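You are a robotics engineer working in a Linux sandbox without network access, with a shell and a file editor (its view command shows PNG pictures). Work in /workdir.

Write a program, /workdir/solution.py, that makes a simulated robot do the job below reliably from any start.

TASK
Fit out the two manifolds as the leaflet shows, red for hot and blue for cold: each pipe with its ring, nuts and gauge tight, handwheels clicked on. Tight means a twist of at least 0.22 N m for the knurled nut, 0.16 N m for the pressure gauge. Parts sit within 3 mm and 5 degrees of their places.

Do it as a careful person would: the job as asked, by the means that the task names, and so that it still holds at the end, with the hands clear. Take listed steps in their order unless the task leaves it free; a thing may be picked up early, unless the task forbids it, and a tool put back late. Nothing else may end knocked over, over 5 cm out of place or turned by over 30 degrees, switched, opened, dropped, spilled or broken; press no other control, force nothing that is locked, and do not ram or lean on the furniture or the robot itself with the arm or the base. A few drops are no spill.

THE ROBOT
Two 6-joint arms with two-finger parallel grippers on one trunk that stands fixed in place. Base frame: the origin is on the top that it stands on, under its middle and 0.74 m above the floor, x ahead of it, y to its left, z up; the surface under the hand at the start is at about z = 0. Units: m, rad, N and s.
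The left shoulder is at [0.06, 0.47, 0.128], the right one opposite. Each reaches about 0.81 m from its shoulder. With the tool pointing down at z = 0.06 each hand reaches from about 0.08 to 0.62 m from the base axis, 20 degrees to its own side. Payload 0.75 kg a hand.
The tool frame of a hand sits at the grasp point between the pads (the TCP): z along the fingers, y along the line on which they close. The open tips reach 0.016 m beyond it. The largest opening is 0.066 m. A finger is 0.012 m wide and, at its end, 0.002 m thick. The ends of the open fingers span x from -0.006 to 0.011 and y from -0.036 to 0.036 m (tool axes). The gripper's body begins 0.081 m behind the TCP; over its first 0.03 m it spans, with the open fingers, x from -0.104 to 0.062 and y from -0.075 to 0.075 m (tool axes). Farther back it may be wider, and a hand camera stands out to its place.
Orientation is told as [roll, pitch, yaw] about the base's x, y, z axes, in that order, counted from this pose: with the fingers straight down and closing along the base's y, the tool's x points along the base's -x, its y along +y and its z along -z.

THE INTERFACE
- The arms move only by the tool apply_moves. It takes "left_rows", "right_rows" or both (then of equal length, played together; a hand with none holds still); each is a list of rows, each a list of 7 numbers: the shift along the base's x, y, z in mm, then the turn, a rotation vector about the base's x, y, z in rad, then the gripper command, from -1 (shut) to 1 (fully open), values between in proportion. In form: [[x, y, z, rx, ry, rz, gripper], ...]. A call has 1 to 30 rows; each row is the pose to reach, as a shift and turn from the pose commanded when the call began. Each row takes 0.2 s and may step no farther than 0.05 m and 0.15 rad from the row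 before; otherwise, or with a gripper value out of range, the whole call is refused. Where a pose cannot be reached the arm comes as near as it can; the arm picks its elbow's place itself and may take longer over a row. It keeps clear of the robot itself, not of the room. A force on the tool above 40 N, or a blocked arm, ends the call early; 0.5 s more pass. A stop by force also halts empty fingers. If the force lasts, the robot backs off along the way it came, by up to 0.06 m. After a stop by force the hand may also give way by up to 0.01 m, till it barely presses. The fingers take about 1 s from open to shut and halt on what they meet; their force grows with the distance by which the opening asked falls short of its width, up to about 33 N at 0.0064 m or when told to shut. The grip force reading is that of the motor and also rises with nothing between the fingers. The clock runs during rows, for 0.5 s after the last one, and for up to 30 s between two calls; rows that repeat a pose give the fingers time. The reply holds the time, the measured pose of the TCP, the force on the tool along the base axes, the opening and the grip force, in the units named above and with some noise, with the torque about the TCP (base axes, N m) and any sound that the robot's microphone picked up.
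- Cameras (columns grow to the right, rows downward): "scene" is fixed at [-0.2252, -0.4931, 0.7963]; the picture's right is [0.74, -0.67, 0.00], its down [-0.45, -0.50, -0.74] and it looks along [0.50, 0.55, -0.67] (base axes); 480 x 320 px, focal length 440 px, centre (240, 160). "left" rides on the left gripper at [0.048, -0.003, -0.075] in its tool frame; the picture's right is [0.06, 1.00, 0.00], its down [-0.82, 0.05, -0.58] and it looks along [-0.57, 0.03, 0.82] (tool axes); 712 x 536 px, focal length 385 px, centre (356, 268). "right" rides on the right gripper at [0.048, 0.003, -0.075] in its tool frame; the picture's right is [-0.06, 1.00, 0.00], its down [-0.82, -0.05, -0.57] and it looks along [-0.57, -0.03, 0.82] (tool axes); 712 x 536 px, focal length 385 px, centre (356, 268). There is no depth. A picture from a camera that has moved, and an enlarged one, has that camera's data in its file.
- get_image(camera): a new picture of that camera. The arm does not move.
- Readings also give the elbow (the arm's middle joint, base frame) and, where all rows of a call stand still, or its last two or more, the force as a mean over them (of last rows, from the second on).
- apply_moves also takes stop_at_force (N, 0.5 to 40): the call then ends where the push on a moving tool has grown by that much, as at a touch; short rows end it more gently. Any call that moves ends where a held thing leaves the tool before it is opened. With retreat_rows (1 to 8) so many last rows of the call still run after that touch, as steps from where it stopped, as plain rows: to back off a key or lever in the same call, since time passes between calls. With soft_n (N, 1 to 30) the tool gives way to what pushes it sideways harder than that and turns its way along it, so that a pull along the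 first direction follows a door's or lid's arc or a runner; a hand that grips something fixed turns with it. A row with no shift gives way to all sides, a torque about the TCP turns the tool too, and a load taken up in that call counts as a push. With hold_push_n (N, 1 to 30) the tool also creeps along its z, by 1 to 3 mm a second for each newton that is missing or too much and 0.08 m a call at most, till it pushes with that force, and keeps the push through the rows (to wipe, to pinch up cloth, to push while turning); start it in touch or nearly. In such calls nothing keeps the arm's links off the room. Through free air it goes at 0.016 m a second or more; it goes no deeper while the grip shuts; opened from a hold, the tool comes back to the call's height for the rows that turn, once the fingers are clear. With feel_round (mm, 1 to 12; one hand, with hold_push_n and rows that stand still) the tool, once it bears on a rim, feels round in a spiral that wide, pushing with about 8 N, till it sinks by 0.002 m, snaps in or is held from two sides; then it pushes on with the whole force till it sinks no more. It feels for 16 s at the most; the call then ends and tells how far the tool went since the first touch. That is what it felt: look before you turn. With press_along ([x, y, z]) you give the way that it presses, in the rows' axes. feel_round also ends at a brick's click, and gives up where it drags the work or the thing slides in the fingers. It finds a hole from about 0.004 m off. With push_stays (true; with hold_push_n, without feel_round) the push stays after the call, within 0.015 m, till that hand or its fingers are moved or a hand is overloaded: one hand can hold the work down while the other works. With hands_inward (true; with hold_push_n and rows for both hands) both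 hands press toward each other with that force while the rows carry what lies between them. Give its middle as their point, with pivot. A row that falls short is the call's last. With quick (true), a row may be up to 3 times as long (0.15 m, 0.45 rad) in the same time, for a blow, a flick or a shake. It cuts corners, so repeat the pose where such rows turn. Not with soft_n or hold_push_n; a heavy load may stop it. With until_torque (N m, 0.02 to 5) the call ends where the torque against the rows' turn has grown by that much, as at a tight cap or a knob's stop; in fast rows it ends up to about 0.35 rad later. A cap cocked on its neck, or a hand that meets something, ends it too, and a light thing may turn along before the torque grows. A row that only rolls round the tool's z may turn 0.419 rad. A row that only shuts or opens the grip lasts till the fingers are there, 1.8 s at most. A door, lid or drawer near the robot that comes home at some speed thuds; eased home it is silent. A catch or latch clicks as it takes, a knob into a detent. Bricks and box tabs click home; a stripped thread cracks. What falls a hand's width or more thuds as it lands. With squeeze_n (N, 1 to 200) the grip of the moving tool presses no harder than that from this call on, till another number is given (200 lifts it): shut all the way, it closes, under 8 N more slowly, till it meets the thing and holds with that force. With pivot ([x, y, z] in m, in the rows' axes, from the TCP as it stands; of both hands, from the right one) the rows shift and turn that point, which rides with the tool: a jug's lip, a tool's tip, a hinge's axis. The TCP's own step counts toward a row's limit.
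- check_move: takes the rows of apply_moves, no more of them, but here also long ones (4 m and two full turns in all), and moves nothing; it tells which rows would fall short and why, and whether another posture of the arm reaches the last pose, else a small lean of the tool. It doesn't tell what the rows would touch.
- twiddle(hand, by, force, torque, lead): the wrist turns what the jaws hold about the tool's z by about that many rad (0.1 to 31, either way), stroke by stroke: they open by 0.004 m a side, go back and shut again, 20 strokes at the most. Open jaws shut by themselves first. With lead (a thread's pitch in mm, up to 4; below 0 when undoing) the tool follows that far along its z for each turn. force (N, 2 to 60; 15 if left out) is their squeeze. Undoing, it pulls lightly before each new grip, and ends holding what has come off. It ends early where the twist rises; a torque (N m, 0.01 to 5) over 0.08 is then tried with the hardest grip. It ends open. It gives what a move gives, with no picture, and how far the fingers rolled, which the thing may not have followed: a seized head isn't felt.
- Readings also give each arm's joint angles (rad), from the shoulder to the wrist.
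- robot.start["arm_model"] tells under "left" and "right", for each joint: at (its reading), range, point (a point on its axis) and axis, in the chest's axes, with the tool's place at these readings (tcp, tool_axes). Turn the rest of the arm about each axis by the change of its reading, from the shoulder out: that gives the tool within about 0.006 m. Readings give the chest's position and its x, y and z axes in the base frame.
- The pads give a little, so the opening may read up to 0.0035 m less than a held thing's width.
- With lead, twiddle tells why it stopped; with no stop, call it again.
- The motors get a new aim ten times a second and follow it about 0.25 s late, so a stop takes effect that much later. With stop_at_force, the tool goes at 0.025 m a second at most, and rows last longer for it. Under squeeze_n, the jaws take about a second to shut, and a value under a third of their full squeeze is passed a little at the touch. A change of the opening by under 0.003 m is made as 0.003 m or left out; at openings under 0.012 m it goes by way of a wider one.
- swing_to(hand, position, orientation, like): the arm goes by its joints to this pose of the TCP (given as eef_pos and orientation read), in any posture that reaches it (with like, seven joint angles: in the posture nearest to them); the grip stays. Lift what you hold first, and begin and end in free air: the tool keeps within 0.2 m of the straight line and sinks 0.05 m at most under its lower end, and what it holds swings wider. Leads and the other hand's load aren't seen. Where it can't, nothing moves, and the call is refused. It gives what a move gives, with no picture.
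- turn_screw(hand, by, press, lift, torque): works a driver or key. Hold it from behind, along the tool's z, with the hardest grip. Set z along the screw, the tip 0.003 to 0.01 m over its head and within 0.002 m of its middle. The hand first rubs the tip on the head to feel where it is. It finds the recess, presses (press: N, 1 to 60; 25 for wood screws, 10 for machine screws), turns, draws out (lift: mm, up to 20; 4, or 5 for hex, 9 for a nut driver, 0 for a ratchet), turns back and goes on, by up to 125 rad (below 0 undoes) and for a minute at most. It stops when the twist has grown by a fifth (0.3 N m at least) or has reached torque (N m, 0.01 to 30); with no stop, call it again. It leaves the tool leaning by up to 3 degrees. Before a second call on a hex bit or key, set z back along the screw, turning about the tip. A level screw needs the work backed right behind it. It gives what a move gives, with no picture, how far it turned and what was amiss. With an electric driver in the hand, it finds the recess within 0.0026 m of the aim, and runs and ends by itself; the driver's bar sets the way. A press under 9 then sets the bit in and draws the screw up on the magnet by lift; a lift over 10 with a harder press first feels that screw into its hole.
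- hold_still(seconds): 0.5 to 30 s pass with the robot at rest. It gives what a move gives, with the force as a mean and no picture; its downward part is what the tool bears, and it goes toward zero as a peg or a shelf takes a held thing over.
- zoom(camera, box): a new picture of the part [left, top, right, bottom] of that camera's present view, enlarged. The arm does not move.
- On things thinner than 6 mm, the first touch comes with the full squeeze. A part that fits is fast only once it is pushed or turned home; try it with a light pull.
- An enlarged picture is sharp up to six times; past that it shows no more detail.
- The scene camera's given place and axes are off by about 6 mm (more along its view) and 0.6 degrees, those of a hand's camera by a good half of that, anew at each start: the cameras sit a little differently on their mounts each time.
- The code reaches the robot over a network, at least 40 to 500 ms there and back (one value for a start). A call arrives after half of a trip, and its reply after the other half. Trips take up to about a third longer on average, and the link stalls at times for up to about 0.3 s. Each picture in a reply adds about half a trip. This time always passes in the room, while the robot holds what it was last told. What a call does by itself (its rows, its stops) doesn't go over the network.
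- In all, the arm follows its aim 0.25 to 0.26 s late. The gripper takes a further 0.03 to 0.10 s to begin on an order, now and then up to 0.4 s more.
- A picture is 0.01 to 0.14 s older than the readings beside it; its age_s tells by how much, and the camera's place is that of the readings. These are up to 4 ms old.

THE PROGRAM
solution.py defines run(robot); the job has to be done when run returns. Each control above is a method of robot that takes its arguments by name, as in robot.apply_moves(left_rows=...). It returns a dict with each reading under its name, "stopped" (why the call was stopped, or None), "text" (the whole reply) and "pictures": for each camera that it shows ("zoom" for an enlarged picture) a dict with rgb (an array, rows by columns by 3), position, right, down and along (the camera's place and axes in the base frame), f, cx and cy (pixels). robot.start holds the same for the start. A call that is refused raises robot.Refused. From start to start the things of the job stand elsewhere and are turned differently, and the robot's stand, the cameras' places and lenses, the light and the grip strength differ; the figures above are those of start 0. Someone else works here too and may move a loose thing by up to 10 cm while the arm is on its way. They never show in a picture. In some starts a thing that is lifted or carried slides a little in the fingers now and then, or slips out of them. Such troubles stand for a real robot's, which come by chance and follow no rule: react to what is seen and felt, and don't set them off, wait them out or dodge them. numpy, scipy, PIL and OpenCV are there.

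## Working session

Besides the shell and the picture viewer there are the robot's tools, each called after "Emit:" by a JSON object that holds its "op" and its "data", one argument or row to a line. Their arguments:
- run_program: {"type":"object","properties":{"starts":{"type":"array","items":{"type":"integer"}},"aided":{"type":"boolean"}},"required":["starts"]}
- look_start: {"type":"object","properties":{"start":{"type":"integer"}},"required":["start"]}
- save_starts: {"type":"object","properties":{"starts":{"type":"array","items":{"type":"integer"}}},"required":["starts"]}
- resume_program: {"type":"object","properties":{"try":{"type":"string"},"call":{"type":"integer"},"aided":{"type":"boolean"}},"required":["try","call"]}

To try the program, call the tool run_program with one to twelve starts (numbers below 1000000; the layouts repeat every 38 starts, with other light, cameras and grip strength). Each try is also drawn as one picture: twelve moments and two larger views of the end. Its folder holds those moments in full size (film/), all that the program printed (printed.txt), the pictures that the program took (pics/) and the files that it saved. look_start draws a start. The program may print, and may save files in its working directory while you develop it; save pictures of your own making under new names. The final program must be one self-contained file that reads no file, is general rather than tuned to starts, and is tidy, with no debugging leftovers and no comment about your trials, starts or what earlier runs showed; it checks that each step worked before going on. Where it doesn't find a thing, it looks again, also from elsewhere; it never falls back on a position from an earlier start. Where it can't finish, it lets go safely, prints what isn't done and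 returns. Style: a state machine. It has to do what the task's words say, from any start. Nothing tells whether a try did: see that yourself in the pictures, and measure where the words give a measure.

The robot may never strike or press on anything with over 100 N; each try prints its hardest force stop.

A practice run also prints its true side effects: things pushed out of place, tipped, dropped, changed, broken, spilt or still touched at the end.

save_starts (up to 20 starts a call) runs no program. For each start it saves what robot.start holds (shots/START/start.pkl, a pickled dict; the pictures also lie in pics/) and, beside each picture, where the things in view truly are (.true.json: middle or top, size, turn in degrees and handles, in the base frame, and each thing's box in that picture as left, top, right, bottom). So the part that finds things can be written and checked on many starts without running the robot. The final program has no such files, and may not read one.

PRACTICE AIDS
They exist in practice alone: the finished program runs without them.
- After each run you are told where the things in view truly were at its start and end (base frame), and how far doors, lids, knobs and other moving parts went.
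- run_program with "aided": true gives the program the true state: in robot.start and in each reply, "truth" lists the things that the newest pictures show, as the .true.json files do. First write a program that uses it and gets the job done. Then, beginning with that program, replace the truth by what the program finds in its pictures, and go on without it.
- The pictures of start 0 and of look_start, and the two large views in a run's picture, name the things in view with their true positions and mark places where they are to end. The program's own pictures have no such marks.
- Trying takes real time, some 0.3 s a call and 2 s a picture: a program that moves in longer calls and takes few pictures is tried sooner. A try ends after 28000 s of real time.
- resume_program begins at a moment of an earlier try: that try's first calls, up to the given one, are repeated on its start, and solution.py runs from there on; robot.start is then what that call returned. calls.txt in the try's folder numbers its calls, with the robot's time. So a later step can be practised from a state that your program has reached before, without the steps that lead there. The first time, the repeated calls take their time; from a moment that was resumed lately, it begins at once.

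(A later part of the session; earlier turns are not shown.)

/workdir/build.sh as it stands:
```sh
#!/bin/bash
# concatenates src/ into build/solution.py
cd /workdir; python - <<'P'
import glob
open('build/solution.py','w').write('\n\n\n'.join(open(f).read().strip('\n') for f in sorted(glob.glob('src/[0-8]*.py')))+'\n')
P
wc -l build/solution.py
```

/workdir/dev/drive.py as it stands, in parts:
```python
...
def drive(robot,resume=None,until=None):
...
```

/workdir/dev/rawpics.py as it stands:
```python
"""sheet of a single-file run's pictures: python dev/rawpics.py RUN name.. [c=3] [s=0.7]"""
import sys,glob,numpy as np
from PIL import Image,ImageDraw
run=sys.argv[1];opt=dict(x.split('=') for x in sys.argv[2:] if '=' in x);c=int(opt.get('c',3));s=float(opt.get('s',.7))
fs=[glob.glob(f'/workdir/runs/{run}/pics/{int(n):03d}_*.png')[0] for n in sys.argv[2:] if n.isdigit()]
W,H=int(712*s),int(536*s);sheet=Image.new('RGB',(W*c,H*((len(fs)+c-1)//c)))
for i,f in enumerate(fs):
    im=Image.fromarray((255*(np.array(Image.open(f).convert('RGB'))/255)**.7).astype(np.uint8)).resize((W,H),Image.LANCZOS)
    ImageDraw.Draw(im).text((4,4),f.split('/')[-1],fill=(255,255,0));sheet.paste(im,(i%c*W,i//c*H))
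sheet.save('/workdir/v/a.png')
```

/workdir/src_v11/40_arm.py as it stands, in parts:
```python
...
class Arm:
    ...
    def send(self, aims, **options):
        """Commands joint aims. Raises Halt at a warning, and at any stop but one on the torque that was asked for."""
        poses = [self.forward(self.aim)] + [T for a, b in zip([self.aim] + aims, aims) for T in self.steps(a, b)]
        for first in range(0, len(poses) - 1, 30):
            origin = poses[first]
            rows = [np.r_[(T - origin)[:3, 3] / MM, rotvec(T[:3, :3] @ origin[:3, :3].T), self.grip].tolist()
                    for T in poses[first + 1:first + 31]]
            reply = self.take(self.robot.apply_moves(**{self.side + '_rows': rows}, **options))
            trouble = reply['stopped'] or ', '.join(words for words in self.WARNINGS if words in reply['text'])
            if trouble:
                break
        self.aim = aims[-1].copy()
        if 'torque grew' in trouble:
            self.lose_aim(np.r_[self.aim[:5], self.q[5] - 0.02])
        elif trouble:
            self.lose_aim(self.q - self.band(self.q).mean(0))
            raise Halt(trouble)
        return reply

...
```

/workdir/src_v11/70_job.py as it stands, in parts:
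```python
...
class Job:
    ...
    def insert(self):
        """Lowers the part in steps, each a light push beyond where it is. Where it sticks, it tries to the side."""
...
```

```bash
cd /workdir
ls runs/041_start96/pics | grep png | tr '\n' ' '; echo; awk '$4=="get_image"{printf "%s@%s ", $1,$2}' runs/041_start96/calls.txt; cmp solution.py build/solution.py
```

```text
000_left.png 000_right.png 000_scene.png 006_left.png 009_left.png 011_left.png 014_left.png 016_left.png 019_left.png 023_left.png 027_right.png 030_right.png 032_right.png 035_right.png 038_right.png 042_left.png 045_left.png 048_left.png 051_left.png 053_left.png 057_left.png 063_left.png 080_left.png 083_left.png 085_left.png 088_left.png 091_left.png 097_left.png 099_left.png 112_left.png 114_left.png 117_left.png 119_left.png 121_left.png 123_left.png 126_left.png 129_left.png 132_left.png 134_left.png 136_left.png 138_left.png 141_left.png 144_left.png 147_left.png 149_left.png 152_left.png 154_left.png 156_left.png 158_left.png 161_left.png 163_left.png 165_left.png 168_left.png 170_left.png 172_left.png 175_left.png 177_left.png 179_left.png 181_left.png 184_left.png 186_left.png 189_left.png 191_left.png 193_left.png 195_left.png 198_left.png 200_left.png 202_left.png 204_left.png 207_left.png 210_left.png 212_left.png 215_left.png 217_left.png 219_left.png 222_left.png 224_left.png 226_left.png 228_left.png 231_left.png 233_left.png 235_left.png 237_left.png 240_left.png 245_left.png 255_left.png 257_left.png 263_left.png 272_left.png 274_left.png 280_left.png 292_left.png 294_left.png 300_left.png 317_left.png 319_left.png 325_left.png 336_left.png 338_left.png 344_left.png 415_left.png 420_left.png 488_left.png 495_left.png 551_left.png 553_left.png 555_left.png 557_left.png 559_left.png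 562_left.png 568_left.png 587_right.png 594_right.png 604_left.png 610_left.png 634_right.png 640_right.png 649_left.png 655_left.png 
5@8.0 7@13.7 9@17.1 11@20.8 13@24.6 15@28.1 18@38.1 21@48.2 23@51.7 25@55.9 27@59.4 29@65.1 32@74.6 34@83.2 36@88.8 38@93.8 40@98.4 42@116.1 47@126.8 62@148.1 64@152.9 66@157.2 68@162.7 70@180.9 75@192.1 77@199.1 88@216.8 90@223.7 92@228.9 94@232.3 96@236.2 98@239.6 100@243.5 103@254.5 105@261.9 107@265.3 109@269.1 111@272.8 113@277.3 116@288.4 118@297.6 120@303.1 122@319.2 124@322.5 126@328.9 128@333.4 130@338.7 132@342.6 134@352.8 136@359.8 138@373.7 140@377.2 142@381.3 144@386.2 146@390.0 148@394.7 150@409.5 152@412.9 154@436.9 156@440.6 158@450.1 160@454.7 162@466.2 164@469.8 166@483.5 168@487.3 170@498.6 173@510.0 175@521.7 177@526.6 179@545.9 181@550.2 183@564.0 185@568.7 187@581.6 189@588.1 191@604.2 193@608.9 195@621.8 197@625.4 199@636.7 204@647.4 214@662.1 216@667.6 221@678.0 230@691.3 232@698.9 237@710.7 249@730.1 251@738.5 256@750.5 273@777.8 275@785.9 280@797.3 291@816.4 293@825.4 298@836.9 367@961.5 372@974.5 437@1097.7 444@1112.2 498@1219.9 500@1225.9 502@1230.4 504@1262.4 506@1265.7 508@1270.5 514@1284.0 533@1319.5 540@1335.7 549@1360.1 555@1374.4 578@1414.2 584@1428.5 593@1453.3 599@1467.8 
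```

View /workdir/runs/041_start96/film.png

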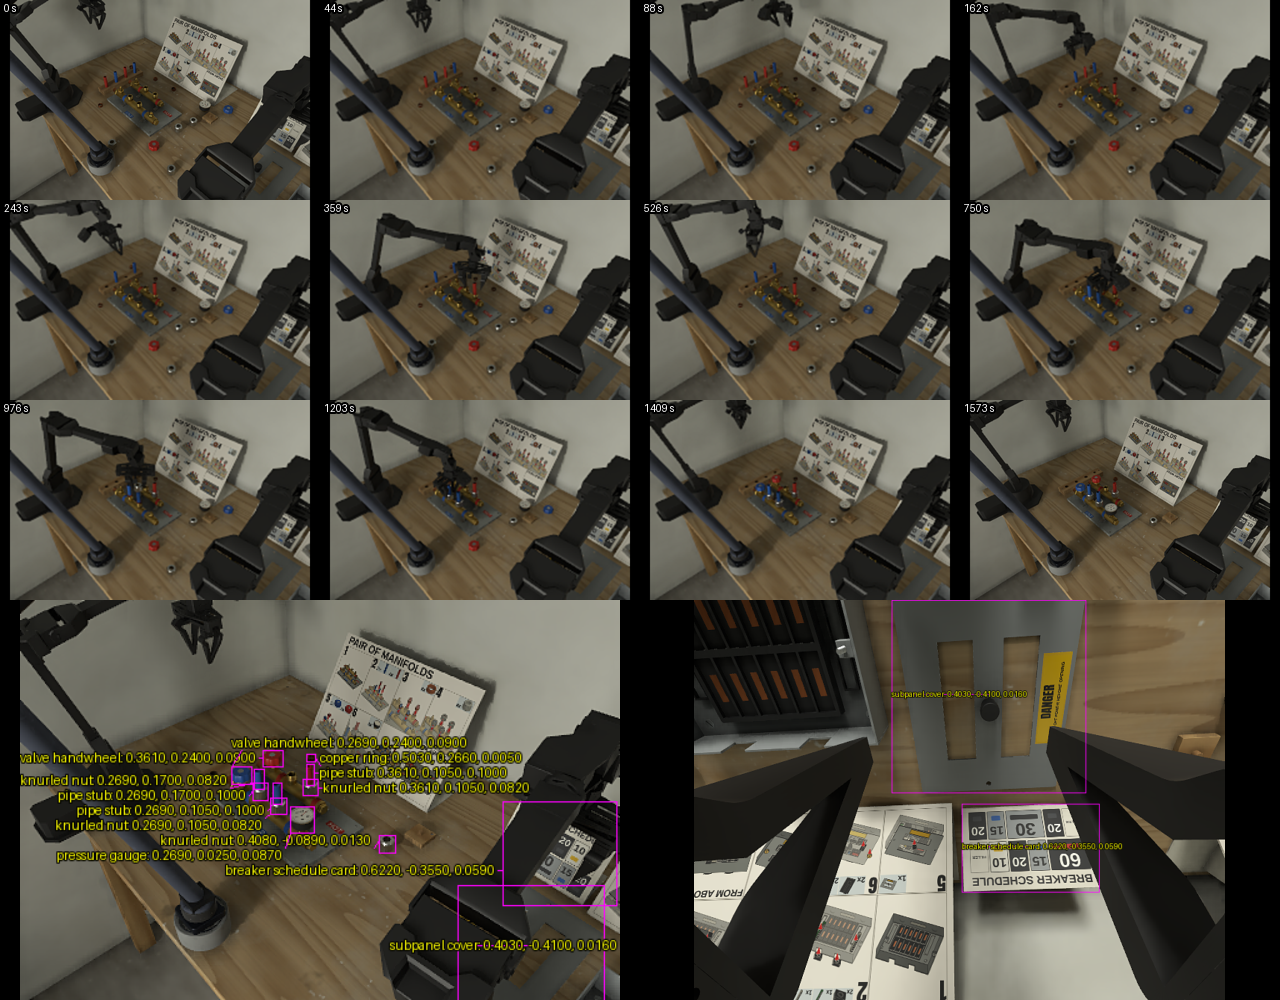

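```bash
cd /workdir; python dev/rawpics.py 041_start96 83 85 88 91 97 99 112 114 117 119 121 123 c=4 s=0.6; sed -n 70,92p runs/041_start96/calls.txt | sed 's/apply_moves//' | tr '\n' ';'
```

```text
70 180.9 s get_image;71 184.1 s ;72 185.4 s ;73 187.0 s ;74 191.6 s ;75 192.1 s get_image;76 198.7 s ;77 199.1 s get_image;78 200.8 s ;79 202.2 s ;80 203.7 s ;81 205.2 s ;82 206.8 s ;83 208.3 s ;84 209.9 s ;85 211.1 s ;86 212.4 s ;87 216.4 s ;88 216.8 s get_image;89 223.2 s ;90 223.7 s get_image;91 228.5 s ;92 228.9 s get_image;
```

View /workdir/v/a.png

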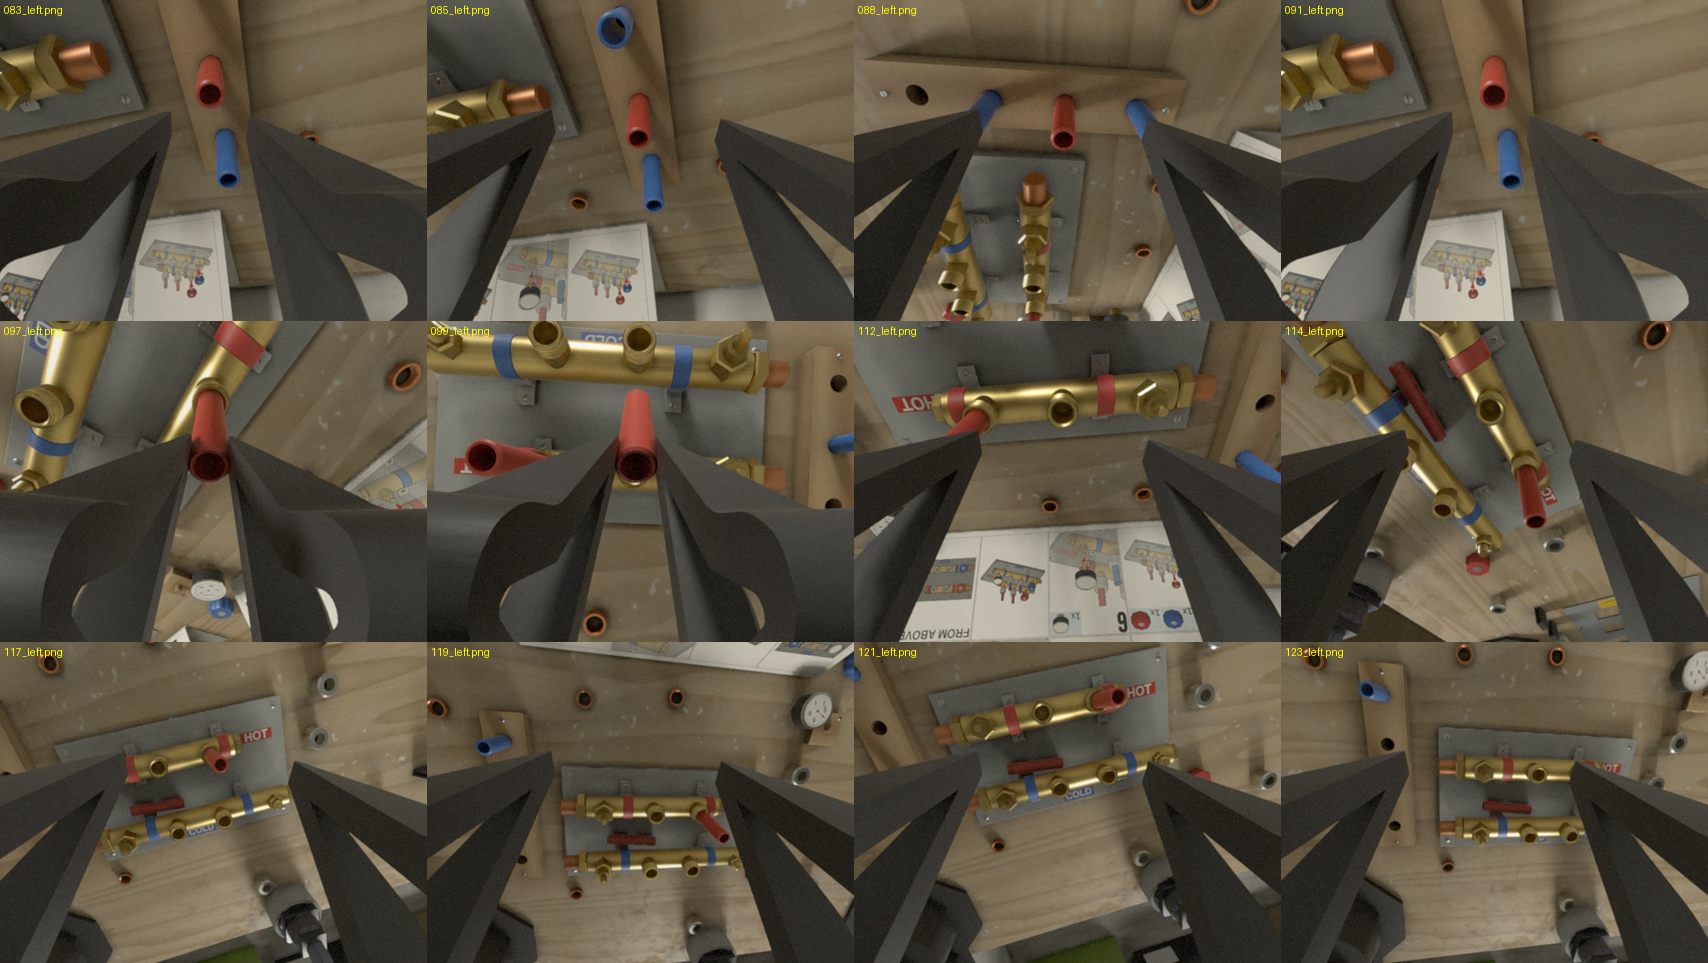

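```bash
cd /workdir; cat src/55_table.py
```

```text
# ---------------------------------------------------------------- the table and what stands on it

class Part:
    """'score' is how well the pictures bear a find out; 'inspected' tells that it has just been looked at all round."""

    def __init__(self, kind, T, score=1.0):
        self.kind, self.T, self.score, self.inspected = kind, T, score, False

    @property
    def at(self):
        return self.T[:3, 3]

    @property
    def axis(self):
        return self.T[:3, 2]

    @property
    def upright(self):
        return self.axis[2] > 0.99

    def marked_down(self, by):
        return Part(self.kind, self.T, self.score - by)

    def adjoins(self, other):
        return norm(self.at - other.at) < sum(max(part.kind.radius, part.kind.half) for part in (self, other)) + 0.025

    def rod(self):
        return self.at - self.kind.half * self.axis, self.at + self.kind.half * self.axis, self.kind.radius


def likeliest(parts):
    return sorted(parts, key=lambda part: -part.score)


def quality(view, eye, points):
    """How well a picture, were it taken from that pose, shows the points: best from near and from above."""
    seen = carry(inverse(eye), points)
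    distance = norm(seen)
    steepness = (eye[2, 3] - points[..., 2]) / distance
    return view.sees(view.pixel(seen)) * (seen[..., 2] > 0.04) * np.minimum(0.35 / distance, 1.5) * steepness ** 2


def mottle(view, part):
    """From close by, a nut on its side shows streaks along its axis. From 0 to 1, how much its shading belies that."""
    eye = carry(inverse(part.T), view.eye[:3, 3])
    if part.kind is not NUT or abs(part.axis[2]) > 0.9 or abs(unit(eye)[2]) > 0.8 or norm(eye) > 0.22:
        return 0.0
    angles = np.arctan2(eye[1], eye[0]) + np.linspace(-0.55, 0.55, 13)[:, None]
    side = NUT.radius * (np.cos(angles) * X + np.sin(angles) * Y) + np.linspace(-0.007, 0.007, 9)[:, None, None] * Z
    pixels = view.pixel(carry(inverse(view.eye) @ part.T, side))
    light = np.log(view.sample(cv2.blur(view.raw, (3, 3)), pixels).sum(-1) + 25.0)
    along, around = light.std(0).mean(), light.std(1).mean()
    return max(along / (along + around + 1e-6) - 0.3, 0) / 0.7


def disc(radius):
    return cv2.getStructuringElement(cv2.MORPH_ELLIPSE, (2 * radius + 1, 2 * radius + 1))


class Table:
    """Maps where bare wood was seen and which parts are where, and gives the heights that the hands must clear.

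    'failed' are the tool's poses at which work on the present seat has gone wrong.
    """
    CELL, CORNER, SIZE = 0.003, np.array([-0.06, -0.72]), (290, 540)
    STEEPNESS, BLOCK_HEIGHT, TALLEST, ELBOW_ROOM, REACH = 2.5, 0.03, 0.22, 0.165, 0.7
    RACK_TOP, RACK_HALF = 0.022, (0.036, 0.026)

    def __init__(self, calibration):
        self.calibration, self.loose, self.mounted, self.failed = calibration, [], [], []
        self.cells = grid(*(self.CORNER[k] + self.CELL * np.arange(self.SIZE[k]) for k in (0, 1)), [0])
        self.seen, self.wood, self.warmth = np.zeros((3, len(self.cells)), np.float32)
        self.trodden, self.holes = np.zeros(self.SIZE, np.uint8), []
        self.ground = self.walls(self.trodden)

    def cell(self, points):
        return np.round((points[..., :2] - self.CORNER) / self.CELL).astype(int).clip(0, np.subtract(self.SIZE, 1))

    def on_plate(self, points, margin=0.0):
        return np.all(abs(carry(inverse(self.calibration.plate), points)[..., :2]) < np.add(PLATE_HALF, margin), -1)

    def on_rack(self, points, margin=0.0):
        """The rack is known by the holes in which pipes were seen to stand."""
        if len(self.holes) < 2:
            return np.zeros(points.shape[:-1], bool)
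        a, b = max(itertools.combinations(self.holes, 2), key=lambda pair: norm(pair[0] - pair[1]))
        along = about_z(np.arctan2(*(b - a)[1::-1]))
        offsets = abs((points - (a + b) / 2) @ along)[..., :2] - (norm(b - a) / 2, 0)
        return np.all(offsets < np.add(self.RACK_HALF, margin), -1)

    def floor(self, points):
        """The height of what a thing at each of these places lies on."""
        return np.maximum(PLATE_TOP * self.on_plate(points), self.RACK_TOP * self.on_rack(points))

    def floors(self, place, way, but=None):
        """The heights of all that a part at that place may rest on, lying that way. To lean, it needs a prop."""
        around = place + np.r_[CIRCLE[::3] * way.span, [0 * Z]]
        floors = set(self.floor(around).tolist())
        level = len(floors) == 1 and not self.ground[tuple(self.cell(around).T)].any()
        return () if way.leaning and level and self.vacant(place, way.span, but) else floors

    def rods(self, but=None):
        parts = [part.rod() for part in self.loose + self.mounted if part is not but]
        return moved_rods(self.calibration.plate, MANIFOLDS.rods) + parts

    def rods_around(self, place):
        """What may hide a part at that place: all but itself and what it sits on."""
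        return [(a, b, radius) for a, b, radius in self.rods() if norm((a + b - 2 * place)[:2]) > 0.03]

    def walls(self, bare):
        """A wall may stand to either side, beyond the shoulders and the last bare wood."""
        y = self.cells[:, 1].reshape(self.SIZE)
        known = [arm.shoulder[1] + arm.sign * self.ELBOW_ROOM for arm in self.calibration.arms]
        known += y[0, bare.sum(0) > 15].tolist()
        return ((y < min(known)) | (y > max(known))).astype(np.float32)

    def survey(self, view):
        """Notes where a picture shows wood. Wooden blocks show by their warmer colour."""
        weight = quality(view, view.eye, self.cells)
        pixels = view.pixel(carry(inverse(view.eye), self.cells + 0.008 * Z))
        r, g, b = view.sample(cv2.blur(view.rgb, (3, 3)), pixels).T
        total = r + g + b + 8
        brown, red = (r - b) / total, (r - g) / total
        wood = weight * ((brown > 0.05) & (brown < 0.27) & (red > 0.015) & (red < 0.62 * brown) & (total > 50))
        self.seen += weight
        if (wood > 0.3).sum() > 500:
            self.wood += wood
            self.warmth += wood * (brown + red - np.median((brown + red)[wood > 0.3]))

    def tread(self, part, margin):
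        """Takes the table to be bare that far around a part."""
        ends = [self.cell(end)[::-1].tolist() for end in part.rod()[:2]]
        cv2.line(self.trodden, *ends, 1, 2 * int((part.kind.radius + margin) / self.CELL) + 1)

    def map(self):
        """Whatever is neither bare wood nor a known thing may rise steeply."""
        for part in self.loose:
            self.tread(part, 0.01)
            standing = part.kind in PIPES.values() and part.upright and part.score > 0.6
            if standing and all(norm(part.at - hole) > 0.03 for hole in self.holes):
                self.holes.append(part.at.copy())
        known = self.on_plate(self.cells, 0.008) | self.on_rack(self.cells, 0.008) | (self.cells[:, 0] < 0.02)
        known |= self.on_plate(self.cells, 0.045) & self.on_rack(self.cells, 0.045)
        for arm in self.calibration.arms:
            known |= norm((self.cells - arm.shoulder)[:, :2]) < BASE_RADIUS + 0.03
        wood = (self.wood > np.maximum(0.25 * self.seen, 0.08)).reshape(self.SIZE)
        bare = cv2.medianBlur(self.trodden | wood | known.reshape(self.SIZE), 5)
        bare = cv2.morphologyEx(bare, cv2.MORPH_OPEN, disc(2))
        _, regions, stats, _ = cv2.connectedComponentsWithStats(bare)
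        bare &= stats[regions, cv2.CC_STAT_AREA] > 2000
        warm = (~known & (self.warmth > 0.055 * self.wood + 1e-3)).reshape(self.SIZE) & (1 - self.trodden)
        blocks = self.BLOCK_HEIGHT * cv2.morphologyEx(warm, cv2.MORPH_OPEN, disc(4))
        cones = np.minimum(self.STEEPNESS * self.CELL * cv2.distanceTransform(1 - bare, cv2.DIST_L2, 5), self.TALLEST)
        self.ground = np.maximum.reduce([cones, blocks, self.walls(bare & wood)]).astype(np.float32)

    def heights(self, but=None, spare=None):
        """The obstacles, but for one part and its floor, and for what stands upright on the place 'spare'."""
        floors = self.floor(self.cells).reshape(self.SIZE)
        heights = np.maximum(self.ground, floors * (floors > (self.floor(but.at) if but else 0)), dtype=np.float32)
        robot = [(arm.shoulder * (1, 1, 0), arm.shoulder * (1, 1, 0) + top * Z, radius) for arm in self.calibration.arms
                 for top, radius in ((0.027, BASE_RADIUS), (0.17, TURRET_RADIUS))] + [MAST]
        for a, b, radius in self.rods(but) + robot:
            if spare is None or max(norm((a - spare)[:2]), norm((b - spare)[:2])) > 0.02:
                stamp = np.zeros(self.SIZE, np.float32)
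                top = max(a[2], b[2]) + radius * norm(unit(b - a)[:2])
                cv2.line(stamp, *(self.cell(end)[::-1].tolist() for end in (a, b)), top, round(2 * radius / self.CELL))
                heights = np.maximum(heights, stamp)
        return heights

    # -- finding parts

    def witnesses(self, views, place):
        """The few views that show a place best, each with its weight."""
        rods = self.rods_around(place)
        rated = sorted(((quality(view, view.eye, place), view) for view in views), key=lambda item: -item[0])[:5]
        return [(weight ** 2, view) for weight, view in rated
                if weight > 0.05 and not hidden(place[None], view.eye[:3, 3], rods)[0]]

    @staticmethod
    def rate(witnesses, kind, T, reach, covers=()):
        """Tries shifts of a part along the table, and gives the one that most of its edges bear out."""
        for step, count in ((reach / 5, 5), (reach / 15, 2)):
            shifts = grid(*[step * np.arange(-count, count + 1)] * 2, [0])
            shown, matched = np.full(len(shifts), 4.0), np.zeros(len(shifts))
            for weight, view in witnesses:
                counts = view.match(kind.shape, inverse(view.eye) @ T, shifts @ view.eye[:3, :3], covers)
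                shown, matched = shown + weight * counts[0], matched + weight * counts[1]
            scores = matched / shown
            T = shifted(T, shifts[np.argmax(scores + 0.1 * shown / shown.max() - 0.2 * norm(shifts))])
        part = Part(kind, T, scores.max())
        return part.marked_down(max([mottle(view, part) for _, view in witnesses[:2]], default=0))

    def blobs(self, views, kind, colour, height):
        """Where patches of that colour and about the kind's size are, if they are at that height."""
        places, end = [], np.pi * kind.radius ** 2
        for view in views:
            _, _, stats, middles = cv2.connectedComponentsWithStats(view.paint(colour))
            rays = view.ray(middles) @ view.eye[:3, :3].T
            depths = (height - view.eye[2, 3]) / np.minimum(rays[:, 2], -1e-3)
            areas = stats[:, cv2.CC_STAT_AREA] * (depths / view.f) ** 2
            found = view.eye[:3, 3] + rays * depths[:, None]
            likely = (areas > 0.2 * end) & (areas < 2 * end + 8 * kind.radius * kind.half)
            near = np.min([norm((found - arm.shoulder)[:, :2]) for arm in self.calibration.arms], 0) < self.REACH
            for place in found[likely & near & (quality(view, view.eye, found) > 0.15)]:
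                if self.ground[tuple(self.cell(place))] < 0.07 and all(norm(place - other) > 0.007 for other in places):
                    places.append(place)
        return places

    @staticmethod
    def attitudes(kind, angle):
        """The axes of a part that leans at that angle, each way round."""
        count = int(12 * np.sin(angle) * (1 + kind.half / kind.radius) ** 0.5) * 2 or 1
        yaws = np.arange(count // 2 if kind.two_way and angle > 1.5 else count) * 2 * np.pi / count
        return [about_z(yaw) @ about_y(angle) for yaw in yaws]

    def spot(self, fresh, views, kind, ways, area):
        """All in the fresh views and in the area that may be a part of that kind, lying in one of those ways.

        A grey part that has fallen over can't be told from the plate and its brackets.
        """
        found = []
        for way, floor in itertools.product(ways, (0, PLATE_TOP, self.RACK_TOP)):
            colour, face = (kind.colour, kind.face) if way.angle < 1.2 else (kind.back, 0)
            for place in self.blobs(fresh, kind, colour, floor + way.height + face * np.cos(way.angle)):
                blends = colour == GREY and way.angle > 0 and self.on_plate(place, 0.02)
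                if area(place) and floor in self.floors(place, way) and self.vacant(place) and not blends:
                    witnesses = self.witnesses(views, place - face * Z)
                    for axes in self.attitudes(kind, way.angle):
                        part = self.rate(witnesses, kind, pose(axes, place - face * axes[:, 2]), 0.014)
                        found.append(part.marked_down(way.rarity + 0.05 * (floor > 0 and way.angle > 0)))
        return found

    def vacant(self, place, margin=0.0, but=None):
        rods = [(a, b, radius + margin) for a, b, radius in self.rods(but) + [MAST]]
        return not hidden(place[None] * (1, 1, 0), place + Z, rods)[0]

    def examine(self, view, part, reach):
        """Fits a part in a close picture, within 'reach' of where it is thought to be."""
        rods = [rod for rod in self.rods(part) if norm(rod[0] + rod[1] - 2 * part.at) > 0.02]
        rough = self.rate([(1.5, view)], part.kind, part.T, reach, moved_rods(inverse(part.T), rods))
        plumb = abs(part.axis[2]) > 0.99
        sway = 0.01 if plumb else 0.03 if part.inspected else 0.15
        spread = np.diag([2 * MM, 2 * MM, 1.5 * MM, sway, sway, 0.2])
        spread[:3] = part.T[:3, :3].T @ spread[:3]
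        fit = view.best_fit(part.kind.shape, inverse(view.eye) @ rough.T, spread, moved_rods(inverse(rough.T), rods))
        T = view.eye @ fit.T
        axes = part.T[:3, :3] if plumb else about_z(np.arctan2(T[1, 2], T[0, 2])) @ about_y(lean(T[:3, 2]))
        return Part(part.kind, pose(axes, T[:3, 3]), (rough.score + fit.share) / 2)

    def identify(self, views, part):
        """Tries all the ways that a part can lie on close pictures of it."""
        kind, guesses, witnesses = part.kind, [], [(1.5, view) for view in views]
        for way in kind.rests + kind.leans:
            for floor in self.floors(part.at, way, part):
                tries = [self.rate(witnesses, kind, pose(axes, (*part.at[:2], floor + way.height)), 0.015)
                         for axes in self.attitudes(kind, way.angle)]
                guesses += [(guess, way.rarity) for guess in likeliest(tries)[:2 if way.leaning else 6]]
        guesses.sort(key=lambda item: item[1] - item[0].score)
        found = []
        for guess, rarity in [(part, 0.03 * (not part.upright))] + guesses[:12]:
            fits = likeliest(self.examine(view, guess, 0.015 if guess is part else 0.005) for view in views)
            found.append(Part(kind, fits[0].T, np.mean([fit.score for fit in fits]) - rarity))
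        return likeliest(found)[0]

    def seated(self, view, part):
        """Whether a part shows on its seat. Of a ring the face must show, as a red pipe's edge on brass mimics one."""
        found = self.examine(view, part, 0.003)
        if part.kind is not RING:
            return found.score > 0.5
        face = carry(found.T, np.r_[CIRCLE * 0.0103 + 0.0045 * Z, CIRCLE * 0.0112 + 0.002 * Z])
        rods = [found.rod(), (found.at, found.at + 0.056 * Z, 0.0085)]
        pixels = view.pixel(carry(inverse(view.eye), face[~hidden(face, view.eye[:3, 3], rods)]))
        return found.score > 0.6 and view.sample(view.paint(COPPER), pixels).sum() > 0.53 * view.sees(pixels).sum()
```

```bash
cd /workdir; cat src/35_parts.py; cat dev/solution_dev.py
```

```text
# ---------------------------------------------------------------- the loose parts, about their middles, z up

def pipe_shape(colour):
    shape = Shape()
    shape.outline(-0.0393, 0.0393, 0.008, colour, 16)
    shape.rod(-0.04 * Z, 0.04 * Z, 0.0076)
    for end in (1, -1):
        shape.circle(0.04 * end * Z, Z, 0.0058, DARK, 20, facing=(0, 0.4 * end))
    return shape


def ring_shape():
    shape = Shape()
    shape.outline(-0.0045, 0.0045, 0.0112, COPPER, 48)
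    shape.outline(-0.004, 0.004, 0.0084, COPPER, 24, bore=True)
    return shape


def nut_shape():
    """The nut is a mirror: it is grey only where it faces up, and takes the table's colour elsewhere."""
    shape = Shape()
    shape.rod(-0.0125 * Z, 0.0125 * Z, 0.0142)
    shape.rod(-0.0106 * Z, 0.01 * Z, 0.0165)
    shape.circle(0.0125 * Z, Z, 0.01475, GREY + ROUGH, 28, facing=(0, 0.4))
    shape.circle(0.0125 * Z, Z, 0.0086, GREY + ROUGH, 28, (-1, 0), (0, 0.4))
    shape.circle(-0.0125 * Z, Z, 0.016, GREY + ROUGH, 28, facing=(0, -0.4))
    shape.circle(0.0115 * Z, Z, 0.0157, GREY + ROUGH, 48, (0, 1), (0.75, 0))
    shape.circle(-0.012 * Z, Z, 0.0163, GREY + ROUGH, 48, (0, -1), (0.75, 0))
    for z, radius in ((0.0127, 0.00863), (0.0127, 0.01445), (0.01, 0.0165), (-0.0106, 0.0165)):
        shape.circle(z * Z, Z, radius, ANY, 28)
    for radius in (0.0135, 0.0157):
        shape.circle(-0.0127 * Z, Z, radius, ANY, 28, facing=(0, -0.05))
    return shape


def wheel_shape(colour):
    shape = Shape(1.5 * MM)
    shape.rod(-0.0095 * Z, 0.0095 * Z, 0.019)
    shape.outline(-0.0094, 0.0058, 0.02125, colour, 64, ripple=0.00075)
    shape.circle(0.0097 * Z, Z, 0.0071, colour, 32, (-1, 0))
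    shape.circle(-0.0097 * Z, Z, 0.0045, DARK, 32)
    return shape


def gauge_shape():
    shape = Shape(3.5 * MM)
    shape.rod(-0.001 * Z, 0.019 * Z, 0.0245)
    shape.rod(-0.019 * Z, 0 * Z, 0.011)
    shape.circle(0.0192 * Z, Z, 0.0238, LIGHT + ROUGH, 48, facing=(0, 0.3))
    shape.circle(0.0205 * Z, Z, 0.02505, ANY, 48)
    shape.circle(0.0204 * Z, Z, 0.0218, ANY, 40, facing=(0, 0.05))
    shape.circle(0.0165 * Z, Z, 0.0249, DARK, 32, (0, 1), (0, -0.05))
    for facing in ((0, 0.05), (-0.05, 0)):
        shape.circle(-0.0009 * Z, Z, 0.02475, DARK, 32, (1, -1), facing)
    shape.flanks(0 * Z, 0.015 * Z, 0.025, DARK, 4)
    shape.outline(-0.019, -0.003, 0.0115, GOLD, 16)
    shape.circle(-0.0192 * Z, Z, 0.0062, DARK, 12)
    return shape


# A way to lie: the axis's lean, the middle's height, how rare it is, how far from the middle the part may touch down,
# and whether it leans on something.
Way = collections.namedtuple('Way', 'angle height rarity span leaning')


class Kind:
    """A kind of part. 'face' is how far up its axis its telling colour lies and 'pinch' how far up it is held.

    'width' is the opening that the gripper reads when it holds one. 'rests' are the ways it can lie, the upright
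    one first; 'leans' are further ways, propped up by something. A 'two_way' part is the same either end up.
    'back' is the colour that shows when it has fallen over.
    """

    def __init__(self, name, colour, shape, radius, half, face, pinch, width, rests, two_way=False, back=None):
        self.name, self.colour, self.shape, self.radius, self.half = name, colour, shape, radius, half
        self.face, self.pinch, self.width, self.two_way = face, pinch, width, two_way
        self.back = colour if back is None else back
        self.rests = [Way(np.radians(angle), height, 0.04 * (angle > 0), 0.008, False) for angle, height in rests]
        self.leans = [Way(angle, radius * np.sin(angle) + half * abs(np.cos(angle)), 0.1, max(radius, half), True)
                      for angle in np.radians([20, 40, 60, 75, 115, 135, 160][:4 if two_way else 7])]
        self.opening = min(width + 0.016, FULL_OPENING)


FULL_OPENING = 0.066
NAMES = {RED: 'red', BLUE: 'blue'}
PIPES = {colour: Kind(f'{name} pipe', colour, pipe_shape(colour), 0.008, 0.04, 0.01, 0.014, 0.0144,
                      [(0, 0.044), (90, 0.008)], two_way=True) for colour, name in NAMES.items()}
WHEELS = {colour: Kind(f'{name} handwheel', colour, wheel_shape(colour), 0.022, 0.0095, 0.003, 0.001, 0.041,
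                       [(0, 0.0095), (70, 0.023), (180, 0.0095)]) for colour, name in NAMES.items()}
RING = Kind('ring', COPPER, ring_shape(), 0.0112, 0.0045, 0, 0.002, 0.021, [(0, 0.0045), (90, 0.0112)], two_way=True)
NUT = Kind('nut', GREY, nut_shape(), 0.0165, 0.0125, 0.0125, -0.002, 0.0315, [(0, 0.0125), (90, 0.0165), (180, 0.0125)])
GAUGE = Kind('gauge', LIGHT, gauge_shape(), 0.025, 0.019, 0.019, 0.005, 0.0485,
             [(0, 0.019), (54, 0.021), (90, 0.025), (180, 0.019)], back=DARK)


class Seat:
    """Where on the plate a part goes.

    The heights are those of the part's foot: where it meets the seat, where it may catch on its way down,
    where it lands and where it is home. 'twist' is the torque to read when a threaded part is tight,
    and 'tips' the fingertips' height while they turn it.
    """

    def __init__(self, kind, manifold, y, meets, catches, lands, home, twist=0.0):
        self.kind, self.manifold, self.place = kind, manifold, (TUBE_X[manifold], y)
        self.meets, self.catches, self.lands, self.home, self.twist = meets, catches, lands, home, twist
        self.on_pipe, self.clicks = kind in (RING, NUT), kind in WHEELS.values()
        self.tips = lands + kind.half + kind.pinch - 0.004
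        self.rise, self.aside = meets - lands + 0.015, (kind.radius + 0.016) * self.on_pipe
        self.name = f'{kind.name} on the {"hot" if manifold == RED else "cold"} manifold'


PORTS = list(itertools.product((RED, BLUE), PORT_Y[::-1]))
SEATS = ([Seat(PIPES[colour], colour, y, 0.08, 0.08, 0.06, 0.06) for colour, y in PORTS]
         + [Seat(RING, colour, y, 0.14, 0.14, 0.08, 0.08) for colour, y in PORTS]
         + [Seat(NUT, colour, y, 0.14, 0.124, 0.075, 0.0697, twist=0.37) for colour, y in PORTS]
         + [Seat(WHEELS[colour], colour, STEM_Y, 0.094, 0.094, 0.081, 0.08) for colour in (RED, BLUE)]
         + [Seat(GAUGE, BLUE, NIPPLE_Y, 0.079, 0.079, 0.073, 0.068, twist=0.29)])


import sys,os;sys.path.insert(0,'/workdir/dev')
def run(robot):
    n=int(os.getcwd().split('start')[-1])
    if 200<=n<300:
        import drops;drops.tumble(robot,n,drops.NUT if n%3==0 else drops.GAUGE)
    else:
        from drive import drive;drive(robot)
```

```bash
cd /workdir; cp solution.py fallback_v11.py; cat > solution.py <<'P'
import sys,os;sys.path.insert(0,'/workdir/dev')
def run(robot):
    n=int(os.getcwd().split('start')[-1])
    from drive import drive;drive(robot,until=2 if n in (96,79,82) else None)
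P
```

```text
(no output)
```

Emit:
{"op": "run_program", "data": {
  "starts": [96,79,82,98,99],
  "aided": true
}}

```text
start 96: the program ran to its end; ended at 149 s after 73 calls; force stops 0; side effects: none; picture: runs/042_start96/film.png
truly, at the start (base frame, m): pipe stub middle [0.265, 0.365, 0.044], turned -90.0 degrees; copper ring middle [0.513, 0.138, 0.005], turned -16.0 degrees; pipe stub middle [0.385, 0.365, 0.044], turned -90.0 degrees; copper ring middle [0.174, 0.287, 0.005], turned 70.0 degrees; pipe stub middle [0.445, 0.365, 0.044], turned -90.0 degrees; copper ring middle [0.479, 0.444, 0.005], turned -31.0 degrees; pipe stub middle [0.325, 0.365, 0.044], turned -90.0 degrees; copper ring middle [0.503, 0.266, 0.005], turned 10.0 degrees; knurled nut middle [0.335, -0.072, 0.013], turned 111.0 degrees; knurled nut middle [0.408, -0.089, 0.013], turned -65.0 degrees; knurled nut middle [0.168, -0.201, 0.013], turned -155.0 degrees; knurled nut middle [0.08, 0.048, 0.013], turned 9.0 degrees; valve handwheel middle [0.198, -0.071, 0.01], turned 11.0 degrees; valve handwheel middle [0.585, -0.144, 0.01], turned -118.0 degrees; pressure gauge middle [0.509, -0.067, 0.019], turned 16.0 degrees; subpanel cover middle [0.403, -0.41, 0.016], turned -180.0 degrees
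truly, at the end (base frame, m): pipe stub middle [0.361, 0.105, 0.1], turned -105.0 degrees; copper ring middle [0.513, 0.138, 0.005], turned -16.0 degrees; pipe stub middle [0.361, 0.17, 0.1], turned -135.0 degrees; copper ring middle [0.174, 0.287, 0.005], turned 70.0 degrees; pipe stub middle [0.445, 0.365, 0.044], turned -90.0 degrees; copper ring middle [0.479, 0.444, 0.005], turned -31.0 degrees; pipe stub middle [0.325, 0.365, 0.044], turned -90.0 degrees; copper ring middle [0.503, 0.266, 0.005], turned 10.0 degrees; knurled nut middle [0.335, -0.072, 0.013], turned 111.0 degrees; knurled nut middle [0.408, -0.089, 0.013], turned -65.0 degrees; knurled nut middle [0.168, -0.201, 0.013], turned -155.0 degrees; knurled nut middle [0.08, 0.048, 0.013], turned 9.0 degrees; valve handwheel middle [0.198, -0.071, 0.01], turned 11.0 degrees; valve handwheel middle [0.585, -0.144, 0.01], turned -118.0 degrees; pressure gauge middle [0.509, -0.067, 0.019], turned 16.0 degrees; subpanel cover middle [0.403, -0.41, 0.016], turned -180.0 degrees
t 149.0 calls 73 left 0 undone 0

start 79: the program ran to its end; ended at 130 s after 69 calls; force stops 0; side effects: none; picture: runs/042_start79/film.png
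truly, at the start (base frame, m): pipe stub middle [0.265, 0.315, 0.044], turned -90.0 degrees; copper ring middle [0.493, 0.488, 0.005], turned -6.0 degrees; pipe stub middle [0.385, 0.315, 0.044], turned -90.0 degrees; copper ring middle [0.44, 0.143, 0.005], turned -88.0 degrees; pipe stub middle [0.445, 0.315, 0.044], turned -90.0 degrees; pipe stub middle [0.325, 0.315, 0.044], turned -90.0 degrees; copper ring middle [0.486, 0.03, 0.005], turned -68.0 degrees; knurled nut middle [0.257, -0.12, 0.013], turned 165.0 degrees; knurled nut middle [0.119, -0.149, 0.013], turned -10.0 degrees; knurled nut middle [0.235, -0.276, 0.013], turned -104.0 degrees; knurled nut middle [0.479, -0.04, 0.013], turned 43.0 degrees; valve handwheel middle [0.124, 0.094, 0.01], turned 47.0 degrees; valve handwheel middle [0.161, -0.272, 0.01], turned 142.0 degrees; pressure gauge middle [0.332, -0.161, 0.019], turned -64.0 degrees; cable entry middle [0.225, -0.41, 0.017], turned -90.0 degrees; subpanel cover middle [0.403, -0.46, 0.016], turned -180.0 degrees
truly, at the end (base frame, m): pipe stub middle [0.361, 0.055, 0.1], turned -120.0 degrees; pipe stub middle [0.361, 0.119, 0.1], turned -120.0 degrees; copper ring middle [0.44, 0.143, 0.005], turned -88.0 degrees; pipe stub middle [0.445, 0.315, 0.044], turned -90.0 degrees; pipe stub middle [0.325, 0.315, 0.044], turned -90.0 degrees; copper ring middle [0.486, 0.03, 0.005], turned -68.0 degrees; knurled nut middle [0.257, -0.12, 0.013], turned 165.0 degrees; knurled nut middle [0.119, -0.149, 0.013], turned -10.0 degrees; knurled nut middle [0.235, -0.276, 0.013], turned -104.0 degrees; knurled nut middle [0.479, -0.04, 0.013], turned 43.0 degrees; valve handwheel middle [0.124, 0.094, 0.01], turned 47.0 degrees; valve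 handwheel middle [0.161, -0.272, 0.01], turned 142.0 degrees; pressure gauge middle [0.332, -0.161, 0.019], turned -64.0 degrees; subpanel cover middle [0.403, -0.46, 0.016], turned -180.0 degrees; cable entry middle [0.225, -0.34, 0.017], turned -90.0 degrees; breaker schedule card middle [0.622, -0.405, 0.059], turned -90.0 degrees
t 129.6 calls 69 left 0 undone 0

start 82: the program ran to its end; ended at 125 s after 73 calls; force stops 0; side effects: none; picture: runs/042_start82/film.png
truly, at the start (base frame, m): pipe stub middle [0.265, 0.365, 0.044], turned -90.0 degrees; copper ring middle [0.263, 0.429, 0.005], turned 30.0 degrees; pipe stub middle [0.385, 0.365, 0.044], turned -90.0 degrees; copper ring middle [0.216, 0.491, 0.005], turned 123.0 degrees; pipe stub middle [0.445, 0.365, 0.044], turned -90.0 degrees; copper ring middle [0.471, 0.473, 0.005], turned -94.0 degrees; pipe stub middle [0.325, 0.365, 0.044], turned -90.0 degrees; copper ring middle [0.491, 0.248, 0.005], turned 10.0 degrees; knurled nut middle [0.154, -0.236, 0.013], turned -163.0 degrees; knurled nut middle [0.308, -0.127, 0.013], turned -141.0 degrees; knurled nut middle [0.2, -0.009, 0.013], turned 23.0 degrees; knurled nut middle [0.47, -0.224, 0.013], turned 109.0 degrees; valve handwheel middle [0.166, -0.152, 0.01], turned 111.0 degrees; valve handwheel middle [0.475, -0.027, 0.01], turned 159.0 degrees; pressure gauge middle [0.465, 0.07, 0.019], turned -92.0 degrees; cable entry middle [0.225, -0.36, 0.017], turned -90.0 degrees
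truly, at the end (base frame, m): pipe stub middle [0.361, 0.17, 0.1], turned -120.0 degrees; pipe stub middle [0.361, 0.105, 0.1], turned -120.0 degrees; pipe stub middle [0.445, 0.365, 0.044], turned -90.0 degrees; pipe stub middle [0.325, 0.365, 0.044], turned -90.0 degrees; copper ring middle [0.491, 0.248, 0.005], turned 10.0 degrees; knurled nut middle [0.154, -0.236, 0.013], turned -163.0 degrees; knurled nut middle [0.308, -0.127, 0.013], turned -141.0 degrees; knurled nut middle [0.2, -0.009, 0.013], turned 23.0 degrees; knurled nut middle [0.47, -0.224, 0.013], turned 109.0 degrees; valve handwheel middle [0.166, -0.152, 0.01], turned 111.0 degrees; valve handwheel middle [0.475, -0.027, 0.01], turned 159.0 degrees; pressure gauge middle [0.465, 0.07, 0.019], turned -92.0 degrees; subpanel cover middle [0.403, -0.41, 0.016], turned -180.0 degrees; cable entry middle [0.225, -0.36, 0.017], turned -90.0 degrees; cable entry middle [0.225, -0.29, 0.017], turned -90.0 degrees; breaker schedule card middle [0.622, -0.355, 0.059], turned -90.0 degrees
t 125.1 calls 73 left 0 undone 0

start 98: the program ran to its end; ended at 1147 s after 660 calls; force stops 0; side effects: none; picture: runs/042_start98/film.png
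truly, at the start (base frame, m): pipe stub middle [0.265, 0.315, 0.044], turned -90.0 degrees; copper ring middle [0.145, 0.227, 0.005], turned -46.0 degrees; pipe stub middle [0.385, 0.315, 0.044], turned -90.0 degrees; copper ring middle [0.381, 0.387, 0.005], turned 163.0 degrees; pipe stub middle [0.445, 0.315, 0.044], turned -90.0 degrees; copper ring middle [0.45, 0.185, 0.005], turned 163.0 degrees; pipe stub middle [0.325, 0.315, 0.044], turned -90.0 degrees; copper ring middle [0.174, 0.281, 0.005], turned -110.0 degrees; knurled nut middle [0.069, -0.21, 0.013], turned 30.0 degrees; knurled nut middle [0.177, 0.002, 0.013], turned 11.0 degrees; knurled nut middle [0.493, -0.038, 0.013], turned 33.0 degrees; knurled nut middle [0.232, -0.17, 0.013], turned 166.0 degrees; valve handwheel middle [0.358, -0.299, 0.01], turned 159.0 degrees; valve handwheel middle [0.461, 0.07, 0.01], turned 102.0 degrees; pressure gauge middle [0.497, 0.168, 0.019], turned -135.0 degrees; neutral bar middle [0.225, -0.515, 0.012], turned 0.0 degrees
truly, at the end (base frame, m): pipe stub middle [0.361, 0.055, 0.1], turned -120.0 degrees; pipe stub middle [0.361, 0.12, 0.1], turned -120.0 degrees; pipe stub middle [0.269, 0.055, 0.1], turned -136.0 degrees; pipe stub middle [0.269, 0.12, 0.1], turned -120.0 degrees; knurled nut middle [0.269, 0.12, 0.082], turned 69.0 degrees; knurled nut middle [0.361, 0.055, 0.082], turned 125.0 degrees; knurled nut middle [0.269, 0.055, 0.082], turned 11.0 degrees; knurled nut middle [0.361, 0.12, 0.082], turned 24.0 degrees; valve handwheel middle [0.361, 0.19, 0.09], turned -158.0 degrees; valve handwheel middle [0.269, 0.19, 0.09], turned 42.0 degrees; pressure gauge middle [0.269, -0.025, 0.087], turned 143.0 degrees; subpanel cover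 middle [0.403, -0.46, 0.016], turned -180.0 degrees; cable entry middle [0.225, -0.41, 0.017], turned -90.0 degrees; cable entry middle [0.225, -0.34, 0.017], turned -90.0 degrees; neutral bar middle [0.225, -0.515, 0.012], turned 0.0 degrees; breaker schedule card middle [0.622, -0.405, 0.059], turned -90.0 degrees
Backing off from "grasp": something is in the way
Backing off from "grasp": something is in the way
t 1146.5 calls 660 left 0 undone 0 425:grasp:something is in the way|430:grasp:something is in the way|439:carry>set_down|528:carry>set_down

start 99: the program ran to its end; ended at 1134 s after 581 calls; force stops 0; side effects: none; picture: runs/042_start99/film.png
truly, at the start (base frame, m): pipe stub middle [0.265, 0.465, 0.044], turned -90.0 degrees; copper ring middle [0.191, 0.58, 0.005], turned -59.0 degrees; pipe stub middle [0.385, 0.465, 0.044], turned -90.0 degrees; copper ring middle [0.491, 0.344, 0.005], turned -150.0 degrees; pipe stub middle [0.445, 0.465, 0.044], turned -90.0 degrees; copper ring middle [0.348, 0.577, 0.005], turned 156.0 degrees; pipe stub middle [0.325, 0.465, 0.044], turned -90.0 degrees; copper ring middle [0.185, 0.533, 0.005], turned 80.0 degrees; knurled nut middle [0.43, -0.112, 0.013], turned 92.0 degrees; knurled nut middle [0.32, -0.062, 0.013], turned -153.0 degrees; knurled nut middle [0.183, 0.218, 0.013], turned -40.0 degrees; knurled nut middle [0.161, 0.054, 0.013], turned -134.0 degrees; valve handwheel middle [0.474, 0.104, 0.01], turned 96.0 degrees; valve handwheel middle [0.597, -0.043, 0.01], turned 167.0 degrees; pressure gauge middle [0.447, 0.017, 0.021], turned -9.0 degrees; subpanel cover middle [0.403, -0.31, 0.016], turned -180.0 degrees
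truly, at the end (base frame, m): pipe stub middle [0.361, 0.205, 0.1], turned -135.0 degrees; pipe stub middle [0.361, 0.27, 0.1], turned -150.0 degrees; pipe stub middle [0.269, 0.27, 0.1], turned 166.0 degrees; pipe stub middle [0.269, 0.205, 0.1], turned -135.0 degrees; knurled nut middle [0.269, 0.27, 0.082], turned -33.0 degrees; knurled nut middle [0.361, 0.27, 0.082], turned 168.0 degrees; knurled nut middle [0.269, 0.205, 0.082], turned -29.0 degrees; knurled nut middle [0.361, 0.205, 0.082], turned -65.0 degrees; valve handwheel middle [0.361, 0.34, 0.09], turned 141.0 degrees; valve handwheel middle [0.269, 0.34, 0.09], turned 23.0 degrees; pressure gauge middle [0.269, 0.125, 0.087], turned -84.0 degrees; subpanel cover middle [0.403, -0.31, 0.016], turned -180.0 degrees; leaflet middle [0.654, -0.58, 0.133], turned -90.0 degrees; leaflet middle [0.636, 0.264, 0.133], turned -86.0 degrees; breaker schedule card middle [0.622, -0.255, 0.059], turned -90.0 degrees
t 1134.0 calls 581 left 0 undone 0 485:carry>set_down|516:choose>inspect
```

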